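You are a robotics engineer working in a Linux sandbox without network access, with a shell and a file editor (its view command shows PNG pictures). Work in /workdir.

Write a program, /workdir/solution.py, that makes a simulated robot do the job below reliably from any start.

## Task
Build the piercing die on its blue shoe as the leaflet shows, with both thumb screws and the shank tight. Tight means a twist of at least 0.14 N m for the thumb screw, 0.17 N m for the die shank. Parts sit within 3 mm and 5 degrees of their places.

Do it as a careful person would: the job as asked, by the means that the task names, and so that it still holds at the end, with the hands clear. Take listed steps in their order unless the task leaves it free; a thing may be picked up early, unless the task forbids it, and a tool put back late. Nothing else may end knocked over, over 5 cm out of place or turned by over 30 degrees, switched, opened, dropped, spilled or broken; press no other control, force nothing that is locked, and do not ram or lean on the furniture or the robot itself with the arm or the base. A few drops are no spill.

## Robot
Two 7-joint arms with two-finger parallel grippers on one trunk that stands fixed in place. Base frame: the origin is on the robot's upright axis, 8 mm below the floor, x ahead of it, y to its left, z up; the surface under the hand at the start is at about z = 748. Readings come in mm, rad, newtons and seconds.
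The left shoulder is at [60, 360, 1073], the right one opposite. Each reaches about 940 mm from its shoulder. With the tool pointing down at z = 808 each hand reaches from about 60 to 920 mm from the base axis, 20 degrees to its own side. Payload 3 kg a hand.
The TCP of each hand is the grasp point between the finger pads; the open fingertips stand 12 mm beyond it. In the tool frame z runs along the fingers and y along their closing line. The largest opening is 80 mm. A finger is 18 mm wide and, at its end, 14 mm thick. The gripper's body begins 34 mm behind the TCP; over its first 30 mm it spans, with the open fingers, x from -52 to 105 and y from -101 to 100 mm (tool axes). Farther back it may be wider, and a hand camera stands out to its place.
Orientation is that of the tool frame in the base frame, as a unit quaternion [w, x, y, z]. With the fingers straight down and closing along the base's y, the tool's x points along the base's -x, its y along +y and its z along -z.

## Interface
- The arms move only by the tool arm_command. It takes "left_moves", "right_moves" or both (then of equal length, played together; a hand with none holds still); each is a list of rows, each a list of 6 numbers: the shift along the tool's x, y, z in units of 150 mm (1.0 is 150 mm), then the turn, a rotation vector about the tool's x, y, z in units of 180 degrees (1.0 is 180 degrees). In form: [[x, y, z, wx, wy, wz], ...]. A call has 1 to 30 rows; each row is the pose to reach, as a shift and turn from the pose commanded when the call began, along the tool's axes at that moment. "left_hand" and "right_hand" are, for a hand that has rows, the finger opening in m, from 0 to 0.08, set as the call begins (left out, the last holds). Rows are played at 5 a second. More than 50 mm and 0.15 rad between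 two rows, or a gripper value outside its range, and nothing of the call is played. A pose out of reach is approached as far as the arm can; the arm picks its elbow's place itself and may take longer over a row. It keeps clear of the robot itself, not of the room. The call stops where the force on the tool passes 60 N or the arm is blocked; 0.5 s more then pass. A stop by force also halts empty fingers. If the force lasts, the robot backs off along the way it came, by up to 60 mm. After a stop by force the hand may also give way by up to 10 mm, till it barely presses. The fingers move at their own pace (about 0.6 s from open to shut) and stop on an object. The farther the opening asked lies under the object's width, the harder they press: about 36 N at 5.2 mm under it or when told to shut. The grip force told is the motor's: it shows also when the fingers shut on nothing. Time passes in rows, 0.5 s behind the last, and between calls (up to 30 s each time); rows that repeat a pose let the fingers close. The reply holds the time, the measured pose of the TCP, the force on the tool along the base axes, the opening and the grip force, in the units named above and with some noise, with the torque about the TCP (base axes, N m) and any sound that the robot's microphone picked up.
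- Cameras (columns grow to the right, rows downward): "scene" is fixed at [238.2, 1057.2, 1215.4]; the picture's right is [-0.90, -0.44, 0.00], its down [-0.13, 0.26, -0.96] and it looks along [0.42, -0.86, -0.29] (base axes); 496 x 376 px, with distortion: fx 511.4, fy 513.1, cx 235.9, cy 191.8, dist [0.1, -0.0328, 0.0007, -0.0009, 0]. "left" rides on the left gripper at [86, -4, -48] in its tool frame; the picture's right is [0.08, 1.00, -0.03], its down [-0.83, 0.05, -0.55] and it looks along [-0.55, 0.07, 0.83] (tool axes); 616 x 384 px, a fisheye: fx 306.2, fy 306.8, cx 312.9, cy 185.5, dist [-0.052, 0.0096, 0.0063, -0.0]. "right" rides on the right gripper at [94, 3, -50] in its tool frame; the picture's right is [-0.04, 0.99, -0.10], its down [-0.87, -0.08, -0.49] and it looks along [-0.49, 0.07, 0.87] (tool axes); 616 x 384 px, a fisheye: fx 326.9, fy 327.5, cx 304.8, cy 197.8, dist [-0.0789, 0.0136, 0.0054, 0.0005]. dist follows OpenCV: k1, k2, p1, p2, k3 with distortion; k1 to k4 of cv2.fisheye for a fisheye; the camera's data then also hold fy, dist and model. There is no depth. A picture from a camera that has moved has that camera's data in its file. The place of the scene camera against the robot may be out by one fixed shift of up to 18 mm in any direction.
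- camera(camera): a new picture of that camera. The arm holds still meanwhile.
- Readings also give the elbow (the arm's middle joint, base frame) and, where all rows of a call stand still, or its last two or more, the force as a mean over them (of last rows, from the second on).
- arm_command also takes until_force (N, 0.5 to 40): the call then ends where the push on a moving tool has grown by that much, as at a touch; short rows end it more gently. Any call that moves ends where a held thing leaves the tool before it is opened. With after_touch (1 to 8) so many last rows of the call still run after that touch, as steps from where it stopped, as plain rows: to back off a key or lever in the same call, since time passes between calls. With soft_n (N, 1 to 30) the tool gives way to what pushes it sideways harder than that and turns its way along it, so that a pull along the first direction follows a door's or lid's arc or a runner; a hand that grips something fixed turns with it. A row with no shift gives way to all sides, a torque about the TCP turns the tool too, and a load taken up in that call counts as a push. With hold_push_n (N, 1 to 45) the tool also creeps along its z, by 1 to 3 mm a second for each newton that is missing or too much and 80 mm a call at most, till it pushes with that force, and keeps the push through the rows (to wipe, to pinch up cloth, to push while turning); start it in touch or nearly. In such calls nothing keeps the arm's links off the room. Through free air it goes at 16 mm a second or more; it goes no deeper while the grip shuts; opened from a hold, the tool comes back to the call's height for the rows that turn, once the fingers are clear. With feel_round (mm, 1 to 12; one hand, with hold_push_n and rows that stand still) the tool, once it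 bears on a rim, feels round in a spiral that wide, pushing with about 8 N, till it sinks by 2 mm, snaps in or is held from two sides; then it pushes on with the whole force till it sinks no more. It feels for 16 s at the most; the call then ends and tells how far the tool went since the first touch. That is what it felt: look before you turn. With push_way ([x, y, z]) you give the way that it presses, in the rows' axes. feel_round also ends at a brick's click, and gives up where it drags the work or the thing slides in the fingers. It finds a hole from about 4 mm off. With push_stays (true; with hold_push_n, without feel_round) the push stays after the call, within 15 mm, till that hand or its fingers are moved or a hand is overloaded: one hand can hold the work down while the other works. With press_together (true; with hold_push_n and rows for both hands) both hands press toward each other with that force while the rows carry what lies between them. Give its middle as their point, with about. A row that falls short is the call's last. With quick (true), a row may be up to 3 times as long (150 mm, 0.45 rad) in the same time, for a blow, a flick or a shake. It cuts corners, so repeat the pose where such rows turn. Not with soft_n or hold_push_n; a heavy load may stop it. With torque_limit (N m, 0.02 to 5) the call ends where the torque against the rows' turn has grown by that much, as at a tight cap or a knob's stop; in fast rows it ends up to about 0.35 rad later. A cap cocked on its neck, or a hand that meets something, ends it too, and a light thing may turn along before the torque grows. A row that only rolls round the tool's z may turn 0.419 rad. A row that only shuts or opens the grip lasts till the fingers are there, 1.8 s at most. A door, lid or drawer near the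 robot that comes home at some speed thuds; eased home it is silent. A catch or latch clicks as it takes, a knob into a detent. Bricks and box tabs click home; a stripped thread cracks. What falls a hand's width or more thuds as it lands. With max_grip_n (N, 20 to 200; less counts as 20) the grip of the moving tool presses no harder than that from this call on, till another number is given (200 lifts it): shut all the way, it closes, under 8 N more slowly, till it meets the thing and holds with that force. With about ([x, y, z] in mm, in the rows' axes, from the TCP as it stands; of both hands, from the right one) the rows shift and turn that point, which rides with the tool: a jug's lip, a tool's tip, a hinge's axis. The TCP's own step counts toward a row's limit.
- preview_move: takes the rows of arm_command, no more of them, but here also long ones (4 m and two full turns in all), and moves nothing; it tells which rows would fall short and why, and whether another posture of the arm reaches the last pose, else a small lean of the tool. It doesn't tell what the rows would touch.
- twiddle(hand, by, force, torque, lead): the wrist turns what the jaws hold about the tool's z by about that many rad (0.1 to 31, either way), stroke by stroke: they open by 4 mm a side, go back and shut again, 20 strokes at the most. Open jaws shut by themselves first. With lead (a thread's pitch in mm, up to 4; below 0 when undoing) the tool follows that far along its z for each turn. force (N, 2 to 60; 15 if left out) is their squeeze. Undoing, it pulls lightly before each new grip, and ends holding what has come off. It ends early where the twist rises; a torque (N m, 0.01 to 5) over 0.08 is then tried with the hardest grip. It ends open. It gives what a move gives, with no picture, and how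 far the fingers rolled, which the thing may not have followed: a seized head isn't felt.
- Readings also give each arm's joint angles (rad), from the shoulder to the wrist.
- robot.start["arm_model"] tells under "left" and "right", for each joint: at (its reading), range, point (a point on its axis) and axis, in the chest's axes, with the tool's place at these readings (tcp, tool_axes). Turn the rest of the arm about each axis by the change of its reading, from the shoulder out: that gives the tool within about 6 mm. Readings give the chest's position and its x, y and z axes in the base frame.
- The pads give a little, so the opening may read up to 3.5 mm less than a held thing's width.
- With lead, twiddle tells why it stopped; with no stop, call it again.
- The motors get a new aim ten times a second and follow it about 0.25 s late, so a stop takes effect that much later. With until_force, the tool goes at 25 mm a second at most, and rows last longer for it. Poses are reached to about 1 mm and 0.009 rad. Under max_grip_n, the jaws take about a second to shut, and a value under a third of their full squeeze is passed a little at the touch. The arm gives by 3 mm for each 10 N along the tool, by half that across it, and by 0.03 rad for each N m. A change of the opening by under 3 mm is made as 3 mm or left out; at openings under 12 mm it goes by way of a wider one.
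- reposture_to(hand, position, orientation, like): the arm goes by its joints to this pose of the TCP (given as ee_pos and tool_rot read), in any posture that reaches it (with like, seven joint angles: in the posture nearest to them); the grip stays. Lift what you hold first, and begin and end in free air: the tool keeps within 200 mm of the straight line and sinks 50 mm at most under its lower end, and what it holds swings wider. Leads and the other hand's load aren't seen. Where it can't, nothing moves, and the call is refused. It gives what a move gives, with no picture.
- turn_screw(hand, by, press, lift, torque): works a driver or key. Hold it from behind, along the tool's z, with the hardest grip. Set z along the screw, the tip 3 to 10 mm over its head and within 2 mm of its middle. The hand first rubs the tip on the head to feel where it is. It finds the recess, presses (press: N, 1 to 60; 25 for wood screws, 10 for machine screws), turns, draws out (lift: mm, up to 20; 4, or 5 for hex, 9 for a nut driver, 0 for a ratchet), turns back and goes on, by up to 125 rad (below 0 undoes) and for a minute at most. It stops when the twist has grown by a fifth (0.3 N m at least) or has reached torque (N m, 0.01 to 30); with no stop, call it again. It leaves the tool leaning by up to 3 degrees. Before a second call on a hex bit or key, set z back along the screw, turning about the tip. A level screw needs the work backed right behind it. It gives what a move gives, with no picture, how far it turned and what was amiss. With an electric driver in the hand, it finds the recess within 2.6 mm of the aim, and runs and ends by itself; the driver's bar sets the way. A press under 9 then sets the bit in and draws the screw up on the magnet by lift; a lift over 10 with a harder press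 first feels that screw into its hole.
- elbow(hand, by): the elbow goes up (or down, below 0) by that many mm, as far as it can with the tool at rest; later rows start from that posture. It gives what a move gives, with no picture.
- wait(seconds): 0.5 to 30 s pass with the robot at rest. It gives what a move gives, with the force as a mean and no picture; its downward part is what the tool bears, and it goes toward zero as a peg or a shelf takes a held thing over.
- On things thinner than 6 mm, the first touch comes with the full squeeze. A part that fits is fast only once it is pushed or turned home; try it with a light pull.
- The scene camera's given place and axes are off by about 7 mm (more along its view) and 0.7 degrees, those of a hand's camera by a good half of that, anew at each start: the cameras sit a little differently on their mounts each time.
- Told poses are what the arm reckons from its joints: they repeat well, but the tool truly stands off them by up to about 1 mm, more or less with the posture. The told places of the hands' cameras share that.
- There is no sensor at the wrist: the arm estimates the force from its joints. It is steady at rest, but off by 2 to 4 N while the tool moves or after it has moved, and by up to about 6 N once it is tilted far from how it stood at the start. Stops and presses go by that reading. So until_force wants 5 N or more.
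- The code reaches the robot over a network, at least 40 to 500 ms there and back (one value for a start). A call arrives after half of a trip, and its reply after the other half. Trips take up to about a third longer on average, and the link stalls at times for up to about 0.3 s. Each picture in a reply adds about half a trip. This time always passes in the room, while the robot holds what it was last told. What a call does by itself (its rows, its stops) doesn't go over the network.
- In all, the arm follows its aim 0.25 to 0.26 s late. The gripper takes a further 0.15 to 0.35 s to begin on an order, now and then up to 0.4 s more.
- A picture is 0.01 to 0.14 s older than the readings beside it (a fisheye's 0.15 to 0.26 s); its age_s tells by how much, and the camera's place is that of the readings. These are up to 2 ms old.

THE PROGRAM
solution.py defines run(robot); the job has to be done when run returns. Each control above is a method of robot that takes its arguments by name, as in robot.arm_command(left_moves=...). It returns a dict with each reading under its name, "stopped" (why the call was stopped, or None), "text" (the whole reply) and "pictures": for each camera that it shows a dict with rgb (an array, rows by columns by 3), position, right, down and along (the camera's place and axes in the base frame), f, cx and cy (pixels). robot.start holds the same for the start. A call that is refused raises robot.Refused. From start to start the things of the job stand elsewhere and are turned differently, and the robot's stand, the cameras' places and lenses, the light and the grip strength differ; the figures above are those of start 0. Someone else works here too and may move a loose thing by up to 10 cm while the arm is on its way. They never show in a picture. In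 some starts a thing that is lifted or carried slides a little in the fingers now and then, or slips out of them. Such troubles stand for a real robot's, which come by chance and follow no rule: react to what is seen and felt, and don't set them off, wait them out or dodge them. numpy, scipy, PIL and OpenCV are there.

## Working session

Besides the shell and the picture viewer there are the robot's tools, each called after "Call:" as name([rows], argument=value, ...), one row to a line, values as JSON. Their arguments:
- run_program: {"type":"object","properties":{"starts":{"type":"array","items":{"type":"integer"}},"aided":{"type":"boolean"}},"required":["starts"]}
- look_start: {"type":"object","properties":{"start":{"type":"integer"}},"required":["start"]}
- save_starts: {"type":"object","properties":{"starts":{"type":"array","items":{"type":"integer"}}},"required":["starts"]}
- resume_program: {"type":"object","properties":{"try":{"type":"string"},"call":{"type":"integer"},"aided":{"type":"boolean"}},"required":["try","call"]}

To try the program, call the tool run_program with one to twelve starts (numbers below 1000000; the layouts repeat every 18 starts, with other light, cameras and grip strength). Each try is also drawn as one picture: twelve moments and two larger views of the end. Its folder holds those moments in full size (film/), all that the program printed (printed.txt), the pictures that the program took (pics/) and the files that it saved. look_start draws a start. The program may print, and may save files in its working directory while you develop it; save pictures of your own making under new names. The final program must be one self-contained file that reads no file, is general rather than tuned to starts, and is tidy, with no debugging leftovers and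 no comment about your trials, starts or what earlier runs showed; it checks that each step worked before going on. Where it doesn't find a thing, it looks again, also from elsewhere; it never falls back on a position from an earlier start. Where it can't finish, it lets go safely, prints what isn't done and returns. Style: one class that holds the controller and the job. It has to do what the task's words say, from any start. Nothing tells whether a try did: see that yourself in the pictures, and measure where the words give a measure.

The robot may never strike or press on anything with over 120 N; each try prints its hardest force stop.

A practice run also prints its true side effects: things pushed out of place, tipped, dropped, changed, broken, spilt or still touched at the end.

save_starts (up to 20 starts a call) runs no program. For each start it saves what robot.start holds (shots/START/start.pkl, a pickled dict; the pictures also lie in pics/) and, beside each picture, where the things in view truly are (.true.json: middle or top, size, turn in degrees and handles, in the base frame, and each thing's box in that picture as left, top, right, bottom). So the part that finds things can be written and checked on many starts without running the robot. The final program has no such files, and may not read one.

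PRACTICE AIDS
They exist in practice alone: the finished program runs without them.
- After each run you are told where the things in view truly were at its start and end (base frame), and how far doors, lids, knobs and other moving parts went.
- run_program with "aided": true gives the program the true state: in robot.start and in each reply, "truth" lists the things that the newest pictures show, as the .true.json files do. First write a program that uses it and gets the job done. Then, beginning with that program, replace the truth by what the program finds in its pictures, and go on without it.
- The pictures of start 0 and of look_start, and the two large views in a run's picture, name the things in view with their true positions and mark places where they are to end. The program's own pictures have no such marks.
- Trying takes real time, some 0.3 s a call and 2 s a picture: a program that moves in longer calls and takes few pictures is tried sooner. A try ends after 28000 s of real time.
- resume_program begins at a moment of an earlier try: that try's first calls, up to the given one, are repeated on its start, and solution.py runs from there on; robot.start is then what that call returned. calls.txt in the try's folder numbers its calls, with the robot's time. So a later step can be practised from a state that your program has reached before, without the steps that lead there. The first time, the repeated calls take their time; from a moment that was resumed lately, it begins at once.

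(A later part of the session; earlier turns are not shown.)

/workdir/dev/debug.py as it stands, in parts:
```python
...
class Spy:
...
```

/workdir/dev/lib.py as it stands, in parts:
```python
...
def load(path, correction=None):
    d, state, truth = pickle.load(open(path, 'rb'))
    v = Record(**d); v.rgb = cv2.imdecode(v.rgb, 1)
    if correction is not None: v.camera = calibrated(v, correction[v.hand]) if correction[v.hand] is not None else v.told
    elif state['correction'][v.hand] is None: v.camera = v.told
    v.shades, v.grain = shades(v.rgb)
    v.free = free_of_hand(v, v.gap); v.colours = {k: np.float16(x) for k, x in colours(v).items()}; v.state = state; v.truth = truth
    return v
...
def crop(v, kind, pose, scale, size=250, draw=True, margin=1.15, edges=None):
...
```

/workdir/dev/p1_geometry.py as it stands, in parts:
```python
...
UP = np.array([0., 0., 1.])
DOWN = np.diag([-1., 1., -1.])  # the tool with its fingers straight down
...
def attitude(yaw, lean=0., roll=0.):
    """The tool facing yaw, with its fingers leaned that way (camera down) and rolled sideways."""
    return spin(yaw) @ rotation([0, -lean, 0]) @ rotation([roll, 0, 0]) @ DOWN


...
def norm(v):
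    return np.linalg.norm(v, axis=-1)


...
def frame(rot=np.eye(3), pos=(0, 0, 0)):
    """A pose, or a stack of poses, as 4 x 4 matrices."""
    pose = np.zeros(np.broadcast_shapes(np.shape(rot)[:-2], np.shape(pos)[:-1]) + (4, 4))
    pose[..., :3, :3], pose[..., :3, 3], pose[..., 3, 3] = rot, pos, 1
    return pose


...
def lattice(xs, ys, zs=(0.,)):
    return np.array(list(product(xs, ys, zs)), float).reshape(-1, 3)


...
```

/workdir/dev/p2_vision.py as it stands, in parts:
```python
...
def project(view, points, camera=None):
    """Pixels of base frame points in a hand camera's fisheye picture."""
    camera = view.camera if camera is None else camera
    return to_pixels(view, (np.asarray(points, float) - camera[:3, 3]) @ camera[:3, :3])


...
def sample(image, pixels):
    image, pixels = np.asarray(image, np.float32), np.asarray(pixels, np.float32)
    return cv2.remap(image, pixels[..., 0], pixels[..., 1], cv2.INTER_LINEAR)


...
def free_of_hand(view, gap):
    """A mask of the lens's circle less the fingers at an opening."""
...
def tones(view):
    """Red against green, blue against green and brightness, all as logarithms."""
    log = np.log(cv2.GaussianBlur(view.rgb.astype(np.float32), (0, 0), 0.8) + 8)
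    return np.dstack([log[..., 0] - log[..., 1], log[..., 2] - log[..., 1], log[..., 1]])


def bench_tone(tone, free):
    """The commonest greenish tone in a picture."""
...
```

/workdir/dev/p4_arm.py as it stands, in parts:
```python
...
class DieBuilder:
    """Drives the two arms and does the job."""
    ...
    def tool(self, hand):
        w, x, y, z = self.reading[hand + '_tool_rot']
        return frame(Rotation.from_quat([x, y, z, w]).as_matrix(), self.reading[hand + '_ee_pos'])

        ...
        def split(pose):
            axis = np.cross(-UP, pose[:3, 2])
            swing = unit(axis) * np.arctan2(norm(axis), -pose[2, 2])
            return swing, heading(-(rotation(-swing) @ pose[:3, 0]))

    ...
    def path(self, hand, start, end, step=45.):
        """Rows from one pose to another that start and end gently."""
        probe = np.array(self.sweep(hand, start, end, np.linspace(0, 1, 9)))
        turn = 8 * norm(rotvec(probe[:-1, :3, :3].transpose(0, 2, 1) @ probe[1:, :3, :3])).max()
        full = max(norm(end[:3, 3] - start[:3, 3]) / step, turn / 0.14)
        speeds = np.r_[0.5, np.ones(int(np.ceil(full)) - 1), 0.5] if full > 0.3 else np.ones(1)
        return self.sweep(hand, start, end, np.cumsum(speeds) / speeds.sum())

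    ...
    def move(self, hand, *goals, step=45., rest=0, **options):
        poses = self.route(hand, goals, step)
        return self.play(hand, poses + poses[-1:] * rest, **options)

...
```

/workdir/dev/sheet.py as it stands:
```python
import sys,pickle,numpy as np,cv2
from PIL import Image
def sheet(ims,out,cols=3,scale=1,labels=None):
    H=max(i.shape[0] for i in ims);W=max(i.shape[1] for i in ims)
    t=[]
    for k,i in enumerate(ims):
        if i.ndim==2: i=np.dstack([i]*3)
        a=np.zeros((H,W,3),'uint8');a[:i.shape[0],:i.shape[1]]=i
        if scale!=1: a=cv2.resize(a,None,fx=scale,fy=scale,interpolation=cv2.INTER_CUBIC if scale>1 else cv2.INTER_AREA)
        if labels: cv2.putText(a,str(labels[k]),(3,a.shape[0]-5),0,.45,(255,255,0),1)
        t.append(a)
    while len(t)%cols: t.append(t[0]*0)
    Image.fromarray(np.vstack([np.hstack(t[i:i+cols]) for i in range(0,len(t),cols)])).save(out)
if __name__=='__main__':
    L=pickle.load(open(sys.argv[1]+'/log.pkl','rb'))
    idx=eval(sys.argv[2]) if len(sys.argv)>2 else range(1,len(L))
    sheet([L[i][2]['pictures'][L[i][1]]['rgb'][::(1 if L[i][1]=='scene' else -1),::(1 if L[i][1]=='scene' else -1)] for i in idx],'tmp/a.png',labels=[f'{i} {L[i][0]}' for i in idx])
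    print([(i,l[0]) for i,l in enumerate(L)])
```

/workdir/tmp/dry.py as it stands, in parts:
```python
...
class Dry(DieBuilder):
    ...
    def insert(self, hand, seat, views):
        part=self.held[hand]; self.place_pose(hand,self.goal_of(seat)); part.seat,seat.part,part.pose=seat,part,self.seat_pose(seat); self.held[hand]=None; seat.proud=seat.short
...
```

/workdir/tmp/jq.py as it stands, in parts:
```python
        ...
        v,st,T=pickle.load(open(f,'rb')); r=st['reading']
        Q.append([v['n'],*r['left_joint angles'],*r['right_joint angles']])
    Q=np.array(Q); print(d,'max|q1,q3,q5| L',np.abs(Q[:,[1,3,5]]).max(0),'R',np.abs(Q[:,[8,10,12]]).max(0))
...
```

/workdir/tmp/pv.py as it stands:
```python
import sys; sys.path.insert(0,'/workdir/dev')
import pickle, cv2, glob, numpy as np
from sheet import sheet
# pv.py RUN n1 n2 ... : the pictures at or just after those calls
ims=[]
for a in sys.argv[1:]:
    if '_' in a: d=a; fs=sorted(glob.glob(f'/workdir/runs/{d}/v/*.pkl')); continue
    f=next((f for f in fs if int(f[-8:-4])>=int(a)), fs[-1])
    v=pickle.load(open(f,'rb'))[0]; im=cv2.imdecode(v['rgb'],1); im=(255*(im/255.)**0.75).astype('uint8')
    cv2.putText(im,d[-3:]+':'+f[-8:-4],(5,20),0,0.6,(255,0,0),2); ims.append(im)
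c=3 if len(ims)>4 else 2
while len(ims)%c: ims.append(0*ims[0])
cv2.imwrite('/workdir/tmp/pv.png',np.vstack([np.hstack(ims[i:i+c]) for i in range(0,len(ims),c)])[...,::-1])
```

View /workdir/tmp/a.png

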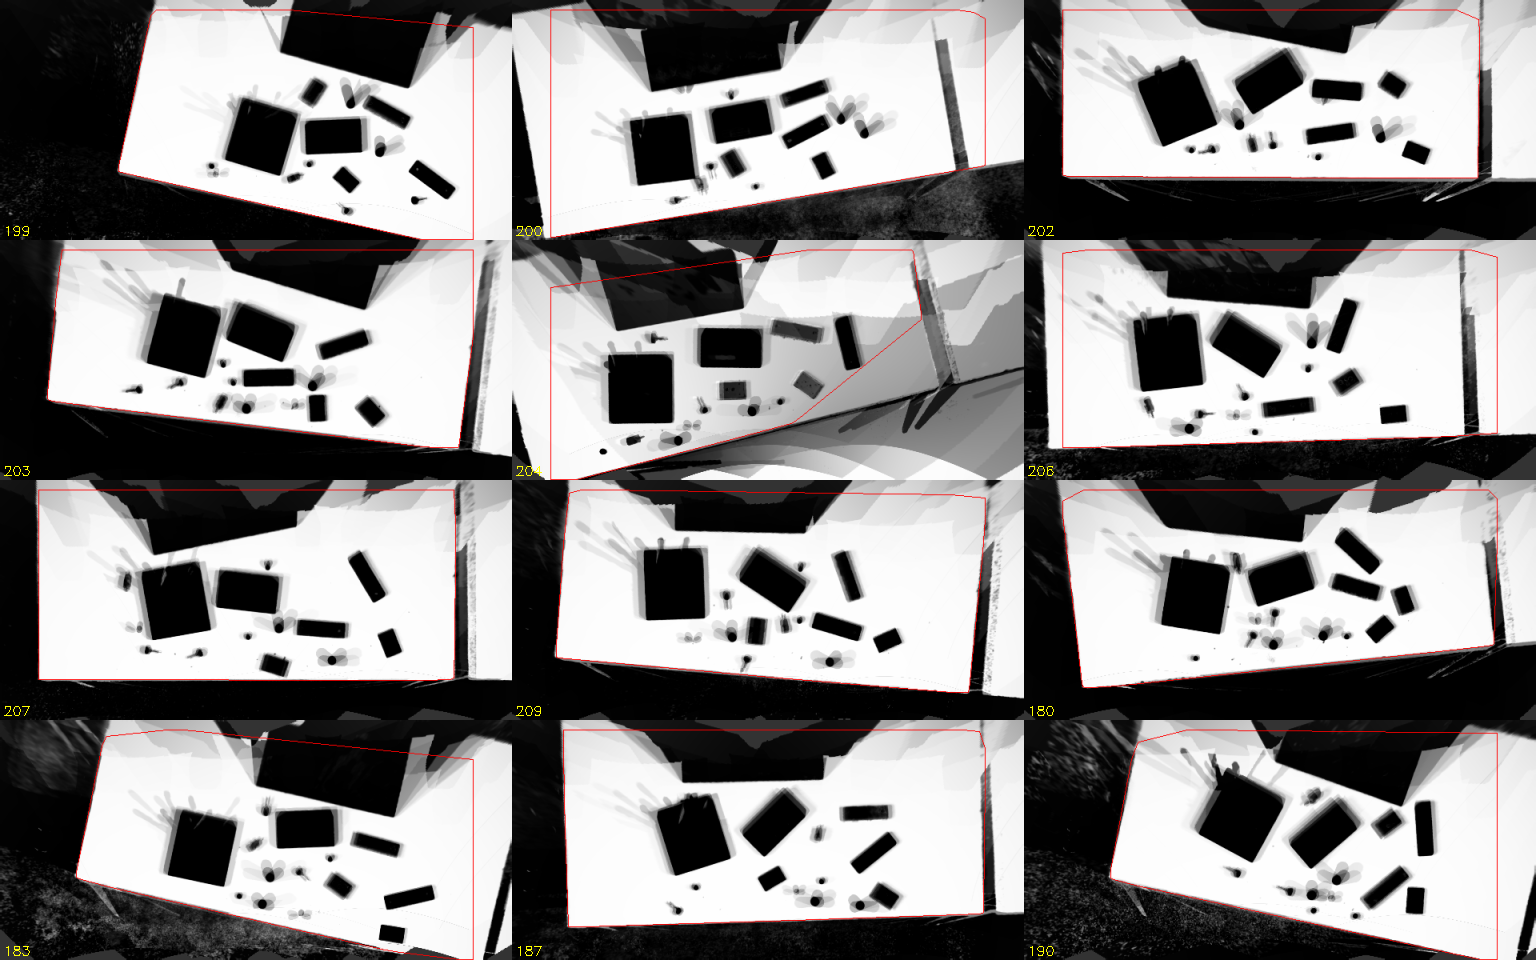

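```bash
cd /workdir; cat > tmp/c3.py <<'E'
import sys; sys.path.insert(0,'/workdir/dev')
from lib import *
ZONE=lattice(range(620,930,6),range(-520,520,6),[745])
def new_tone(view,tone):
    px=project(view,ZONE)[None]; values=sample(tone,px)[sample(view.free,px)>0.99]
    greenness = values[:, 0] + values[:, 1]
    green = (greenness < -0.12) & (np.abs(values[:, 0] - values[:, 1]) < 0.38)&(values[:,2]>3.7)
    middle=np.median(values[green] if green.sum()>50 else values,axis=0)
    for _ in range(4):
        weight = np.exp(-norm(values[:, :2] - middle[:2]) ** 2 / 0.005) + 1e-12
        middle = weight @ values / weight.sum()
    return middle,len(values),green.mean()
for d in sys.argv[1:]:
    out={'left':[],'right':[]}
    for f in sorted(glob.glob(f'/workdir/runs/{d}/v/*.pkl'))[::3]:
        x,st,T=pickle.load(open(f,'rb')); v=Record(**x); v.rgb=cv2.imdecode(v.rgb,1); v.free=free_of_hand(v,v.gap); t=tones(v)
        m,n,g=new_tone(v,t); out[v.hand].append(np.r_[bench_tone(t,v.free),m,n,g])
    for h,a in out.items():
        a=np.array(a); md=np.median(a,0); print(d[-3:],h[0],'old',md[:3],'dev',np.abs(a-md).max(0)[:3],'new',md[3:6],np.abs(a-md).max(0)[3:6],'min n,g',a[:,6:].min(0))
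E
python tmp/c3.py 022_start204 022_start199 022_start200 022_start202 021_start183 021_start190; python tmp/pv.py 022_start204 10 18 20 233
```

```text
204 l old [-0.2  -0.34  4.87] dev [0.15 0.18 0.55] new [nan nan nan] [nan nan nan] min n,g [ 0. nan]
204 r old [-0.13 -0.35  4.63] dev [0.13 0.18 0.49] new [-0.13 -0.36  4.74] [0.01 0.02 0.13] min n,g [1747.      0.53]
199 l old [-0.12 -0.16  4.73] dev [0.01 0.01 0.14] new [-0.12 -0.17  4.73] [0.16 0.11 0.71] min n,g [417.     0.08]
199 r old [-0.16 -0.1   4.66] dev [0.01 0.01 0.18] new [-0.16 -0.11  4.69] [0.02 0.02 0.18] min n,g [1108.      0.33]
200 l old [-0.22 -0.1   4.76] dev [0.01 0.02 0.2 ] new [-0.22 -0.1   4.79] [0.03 0.02 0.17] min n,g [788.     0.24]
200 r old [-0.11 -0.14  4.77] dev [0.01 0.01 0.17] new [-0.11 -0.15  4.8 ] [0.01 0.01 0.14] min n,g [557.     0.53]
202 l old [-0.2  -0.23  4.45] dev [0.03 0.04 0.15] new [-0.2  -0.23  4.45] [0.03 0.03 0.17] min n,g [1553.      0.39]
202 r old [-0.19 -0.25  4.47] dev [0.02 0.03 0.15] new [-0.19 -0.25  4.48] [0.03 0.03 0.18] min n,g [6.   0.43]
183 l old [-0.08 -0.15  4.75] dev [0.02 0.02 0.23] new [-0.08 -0.15  4.75] [0.03 0.03 0.21] min n,g [569.     0.41]
183 r old [-0.11 -0.09  4.73] dev [0.02 0.02 0.2 ] new [-0.11 -0.09  4.72] [0.02 0.03 0.18] min n,g [465.     0.39]
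190 l old [-0.06 -0.21  4.38] dev [0.02 0.02 0.21] new [-0.07 -0.21  4.4 ] [0.06 0.05 0.24] min n,g [4.   0.38]
190 r old [-0.14 -0.21  4.45] dev [0.03 0.04 0.13] new [-0.15 -0.22  4.49] [0.03 0.04 0.19] min n,g [243.     0.24]
numpy/_core/fromnumeric.py:3860: RuntimeWarning: Mean of empty slice.
  return _methods._mean(a, axis=axis, dtype=dtype,
numpy/_core/_methods.py:136: RuntimeWarning: invalid value encountered in divide
  ret = um.true_divide(
/workdir/tmp/c3.py:11: RuntimeWarning: invalid value encountered in divide
  middle = weight @ values / weight.sum()
/workdir/tmp/c3.py:12: RuntimeWarning: Mean of empty slice.
  return middle,len(values),green.mean()
numpy/_core/_methods.py:144: RuntimeWarning: invalid value encountered in scalar divide
  ret = ret.dtype.type(ret / rcount)
```

View /workdir/tmp/pv.png

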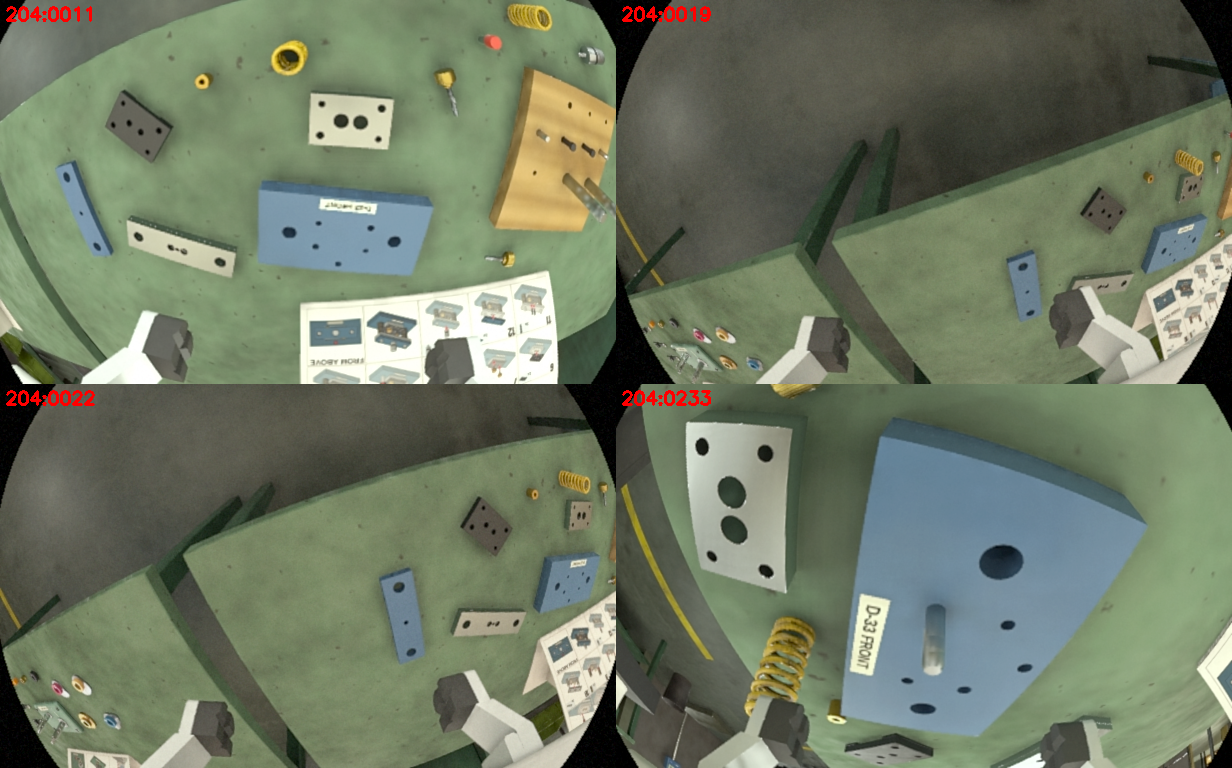

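```bash
cd /workdir; cat > tmp/c4.py <<'E'
import sys; sys.path.insert(0,'/workdir/dev')
from lib import *
C=collections.Counter()
for d in sorted(glob.glob('/workdir/runs/0[12]*')):
    fs=sorted(glob.glob(d+'/v/*.pkl'))[:8]; seen={}
    for f in fs:
        try: T=pickle.load(open(f,'rb'))[2]
        except Exception: continue
        for t in (T if isinstance(T,list) else []): seen[(t['name'],round(t['centre'][0]/9),round(t['centre'][1]/9))]=round(t.get('tilt',0)/10)*10
    for (n,*_),t in seen.items(): C[(n,t)]+=1
print(sorted(C.items()))
ims=[];lab=[]
for d,lo,hi in (('022_start207',300,440),('022_start203',670,720),('022_start200',437,470),('022_start209',354,380)):
    out=[]
    for f in sorted(glob.glob(f'/workdir/runs/{d}/v/*.pkl')):
        if not lo<=int(f[-8:-4])<=hi: continue
        x,st,T=pickle.load(open(f,'rb'))
        for t in T:
            if 'button' in t['name']: out.append((norm(x['camera'][:3,3]-t['centre']),f,t))
    for tilt in {round(t['tilt']/20) for _,_,t in out}:
        for _,f,t in sorted([o for o in out if round(o[2]['tilt']/20)==tilt],key=lambda o:o[0])[:2]:
            v=load(f); ims.append(crop(v,'button',frame(pos=np.array(t['centre'])+8*UP),1,200,draw=False,margin=1.5)); lab.append(f"{d[-3:]}:{v.n} {t['tilt']}")
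sheet(ims,'/workdir/tmp/a.png',cols=7,labels=lab)
E
python tmp/c4.py; W=120 ./lgr 022_start207 291 397 "slab\|visit\|confirm" | head -24
```

```text
[(('die button', 0), 105), (('die plate', 0), 52), (('dowel pin', 0), 107), (('guide post', 0), 104), (('headed punch', 0), 104), (('lift spring', 0), 104), (('punch plate', 0), 52), (('stop pin', 0), 52), (('stop pin', 90), 1), (('stripper plate', 0), 52), (('stripper plate', 20), 1), (('thumb screw', 80), 1), (('thumb screw', 90), 53), (('top plate', 0), 52)]
[291 t523] INJECT button [650.4 58.1 828.7] 66.93
[292 t524] FAILURE the button slipped out of the fingers
[327 t565] found button 0.52 [670.21 141.62 757.89] 1.00
[340 t587] found button 0.82 [669.69 141.21 758.3 ] 1.00
[340 t587] plan button left 1.73 [ 4.5 -0. 4.5] [ 0. 0. -1.] [ 0. 0. -1.]
[348 t599] grip 13.20 14.61 [ 4.6 -0. 4.72] [-0.4 0.2 2.6]
[352 t605] in hand button 0.87 0.87 [-0.01 0.08 -0.12] -0.85
[354 t609] touch button left 11.80 of 15.59 [ 0.15 -0.09 11.8 ] [ 0.5 -1.5 1.7]
[355 t613] wrung 12 [-0.22 0.62 7.81] [-1.8 0.9 10.8]
[359 t618] SEATED button 0.80 7.65 7.80 [(7.1)]
[365 t630] pressed 15 2.73 [ 0.7 -1. 12.3]
[366 t632] pressed 30 0.63 [-3. 1.1 31.6]
[368 t636] CHECKPOINT button
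[382 t660] found button 0.86 [873.7 -37.62 757.69] 1.00
[382 t660] plan button right 3.01 [-4.24 0. 6.36] [ 0.7 0.12 -0.71] [ 0.31 -0.64 -0.71]
[389 t670] grip 13.20 14.61 [-4.32 0. 6.51] [-0.5 -1.1 -1.5]
[393 t676] in hand button 0.63 1.00 [-3.06 0.17 1.83] -10.96
[393 t676] FAILURE no hand gets to [690. 2. 801.]
[394 t679] FAILURE there is no place to put the button down
[395 t681] FAILURE there is no place to put the button down
[396 t682] FAILURE there is no place to put the button down
[396 t682] GIVEUP there is no place to put the button down
[397 t684] CHECKPOINT stop pin
```

View /workdir/tmp/a.png

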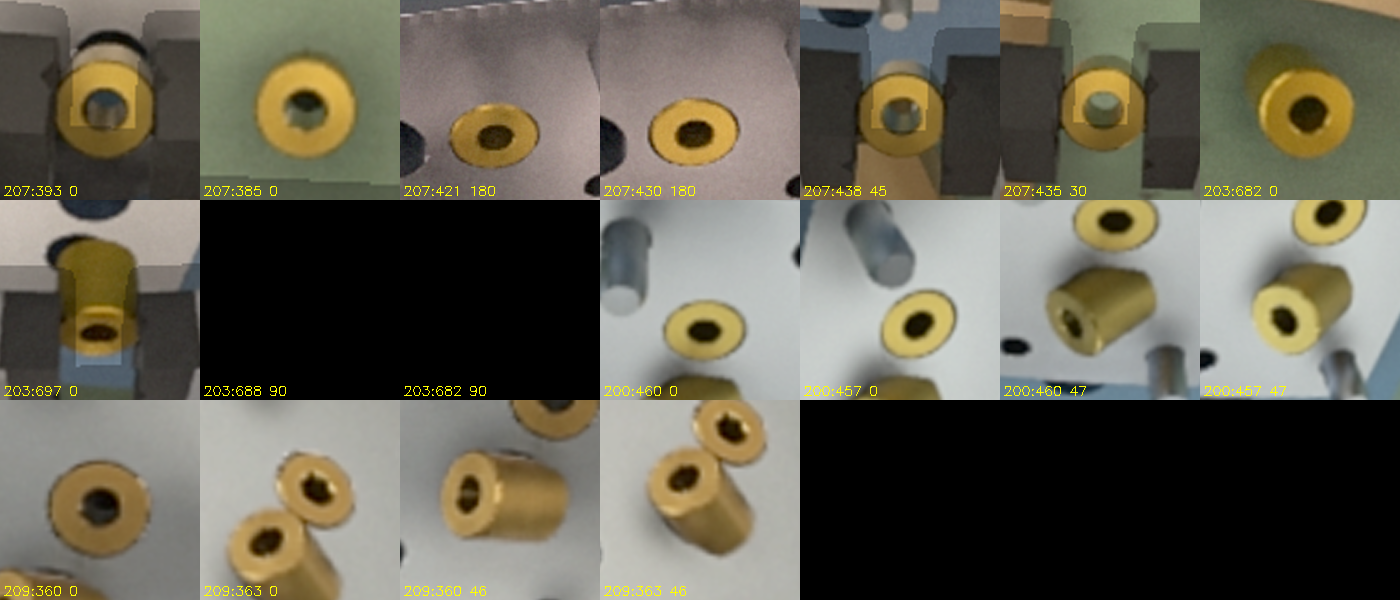

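```bash
cd /workdir; cat build.sh; cat tmp/ed.py; cat > dev/t_post.py <<'E'
def run(robot):
    b = DieBuilder(Spy(robot)); h = 'right'
    def show(t): print(t, np.array(b.reading[h + '_joint angles']), np.array(b.reading[h + '_elbow']), b.tool(h)[:3, 3], b.reading['time'])
    def rep(like):
        try:
            b.reading = b.robot.reposture_to(hand=h, position=b.reading[h + '_ee_pos'], orientation=b.reading[h + '_tool_rot'], like=like)
            b.aim[h] = b.tool(h); print([l for l in b.reading['text'].split('\n') if l.split(':')[0] not in robot.start][:2])
        except robot.Refused as e: print('refused', e)
    far = frame(attitude(0, 0.5), (850, -300, 1020)); home = frame(DOWN, b.shoulder[h] + (350, -210, -50))
    for way in range(3):
        b.move(h, far); show('far')
        rep([2.8, -1.3, -2.0, 1.3, -1.4, 1.1, 0]); show('flipped')
        if way == 1: rep(robot.start[h + '_joint angles']); show('rep at far')
        b.move(h, home); show('home')
        if way == 0: rep(robot.start[h + '_joint angles'])
        if way == 2: b.reading = b.robot.elbow(hand=h, by=300); b.aim[h] = b.tool(h)
        show('fixed')
    b.move(h, far); show('far')
E
./build.sh t_post.py
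```

```text
#!/bin/sh
# usage: build.sh test_file [run_dir call]
cd /workdir && cat dev/p[1-9]*.py dev/debug.py dev/$1 > solution.py
if [ -n "$2" ]; then python -c "
import base64,zlib,sys
print('RESUME =',base64.b64encode(zlib.compress(open('runs/$2/c/%04d.pkl'%$3,'rb').read())))" >> solution.py; fi
python -m py_compile solution.py && wc -l solution.py
def sub(p,a,b):
    import glob
    p=glob.glob(f'/workdir/dev/{p}*.py')[0] if '/' not in p else p
    s=open(p).read(); assert s.count(a)==1,(p,a,s.count(a)); open(p,'w').write(s.replace(a,b))
def put(name,text,after=None):
    """replaces (or adds after another) a function or method; empty text removes it"""
    import glob,re
    for p in sorted(glob.glob('/workdir/dev/p[1-9]*.py')):
        L=open(p).read().split('\n')
        for i,l in enumerate(L):
            m=re.match(r'( *)def '+(after or name)+r'\(',l)
            if m and len(m[1])==(4 if re.search(r'p[4-9]',p) and '(self' in l else 0):
                j=i+1
                while j<len(L) and (not L[j].strip() or len(L[j])-len(L[j].lstrip())>len(m[1])): j+=1
                while not L[j-1].strip(): j-=1
                new=text.strip('\n').split('\n') if text else []
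                if after: L[j:j]=['']*(1 if m[1] else 2)+new
                elif new: L[i:j]=new
                else: L[i-(1 if m[1] else 2):j]=[]
                open(p,'w').write('\n'.join(L)); return
    raise KeyError(name)
1972 solution.py
```

Call:
run_program(starts=[202], aided=true)

```text
start 202: the program ran to its end; ended at 49 s after 13 calls; force stops 0; side effects: none; picture: runs/023_start202/film.png
truly, at the start (base frame, mm): dowel pin middle [780.0, 324.0, 770.0], turned -110.0 degrees; guide post middle [811.0, 375.0, 807.0], turned -100.0 degrees; dowel pin middle [798.0, 283.0, 770.0], turned 33.0 degrees; guide post middle [831.0, 327.0, 807.0], turned 104.0 degrees; die plate middle [874.0, -353.0, 754.0], turned 55.0 degrees; die button middle [656.0, -121.0, 754.0], turned 134.0 degrees; die button middle [679.0, 274.0, 754.0], turned 0.0 degrees; stripper plate middle [669.0, -426.0, 752.0], turned -112.0 degrees; lift spring middle [757.0, 123.0, 777.0], turned -87.0 degrees; lift spring middle [717.0, -316.0, 777.0], turned -6.0 degrees; punch plate middle [726.0, -159.0, 753.0], turned 98.0 degrees; headed punch middle [763.0, 366.0, 772.0], turned 1.0 degrees; headed punch middle [815.0, 241.0, 772.0], turned -160.0 degrees; top plate middle [862.0, -180.0, 752.0], turned -95.0 degrees; stop pin middle [819.0, -136.0, 765.0], turned 147.0 degrees; thumb screw middle [708.0, 22.0, 757.0], turned 10.0 degrees
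truly, at the end (base frame, mm): dowel pin middle [780.0, 324.0, 770.0], turned -110.0 degrees; guide post middle [811.0, 375.0, 807.0], turned -100.0 degrees; dowel pin middle [798.0, 283.0, 770.0], turned 33.0 degrees; guide post middle [831.0, 327.0, 807.0], turned 104.0 degrees; die plate middle [874.0, -353.0, 754.0], turned 55.0 degrees; die button middle [656.0, -121.0, 754.0], turned 134.0 degrees; die button middle [679.0, 274.0, 754.0], turned 0.0 degrees; stripper plate middle [669.0, -426.0, 752.0], turned -112.0 degrees; lift spring middle [757.0, 123.0, 777.0], turned -87.0 degrees; lift spring middle [717.0, -316.0, 777.0], turned -6.0 degrees; punch plate middle [726.0, -159.0, 753.0], turned 98.0 degrees; headed punch middle [763.0, 366.0, 772.0], turned 1.0 degrees; headed punch middle [815.0, 241.0, 772.0], turned -160.0 degrees; top plate middle [862.0, -180.0, 752.0], turned -95.0 degrees; stop pin middle [819.0, -136.0, 765.0], turned 147.0 degrees; thumb screw middle [708.0, 22.0, 757.0], turned 10.0 degrees
far [ 0.09  0.59 -0.02  1.53 -0.05  0.53  0.11] [ 304.  -339.  1289.1] [ 849.5 -300.5 1019.9] 2.4
[]
flipped [ 2.45 -0.96 -2.03  1.44 -1.17  0.86  0.64] [ 322.  -481.1 1225. ] [ 849.6 -300.2 1019.2] 7.7
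home [ 0.74 -0.97 -1.16  2.52 -0.9   1.29  0.14] [ -68.1 -578.8 1279.1] [ 410.6 -571.6 1021.1] 10.9
[]
fixed [ 0.09 -0.44 -0.63  2.58 -0.31  0.94 -0.32] [  -9.  -414.9 1387. ] [ 410.8 -571.4 1021.1] 12.7
far [ 0.39  0.63 -0.38  1.51  0.3   0.56 -0.08] [ 301.9 -294.1 1282.2] [ 851.  -301.6 1020.7] 15.9
[]
flipped [ 2.46 -0.95 -2.04  1.44 -1.18  0.86  0.65] [ 322.9 -479.1 1226.1] [ 851.  -300.8 1020.2] 20.5
[]
rep at far [-0.11  0.61  0.23  1.51 -0.3   0.55  0.27] [ 307.8 -367.9 1286.1] [ 851.1 -300.9 1019.7] 27.8
home [-0.61 -0.37  0.07  2.59  0.03  0.91 -0.57] [  33.  -334.1 1396.9] [ 410.1 -570.4 1023.4] 31.0
fixed [-0.61 -0.37  0.07  2.59  0.03  0.91 -0.57] [  33.  -334.1 1396.9] [ 410.1 -570.4 1023.4] 31.0
far [-0.09  0.6   0.21  1.52 -0.29  0.55  0.26] [ 306.1 -366.  1287.2] [ 849.4 -298.8 1020.3] 34.3
[]
flipped [ 2.46 -0.94 -2.04  1.44 -1.16  0.86  0.65] [ 321.9 -478.  1227.8] [ 849.3 -298.8 1020.5] 39.5
home [ 0.74 -0.96 -1.15  2.51 -0.89  1.3   0.15] [ -67.  -578.  1280.9] [ 410.4 -570.  1022.2] 42.7
fixed [-0.3  -0.37 -0.24  2.58 -0.1   0.92 -0.46] [  17.  -367.  1396.9] [ 410.4 -570.2 1021.7] 45.0
far [ 0.09  0.59 -0.02  1.52 -0.05  0.53  0.12] [ 305.  -339.  1287.9] [ 850.8 -303.2 1020.1] 48.9
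```

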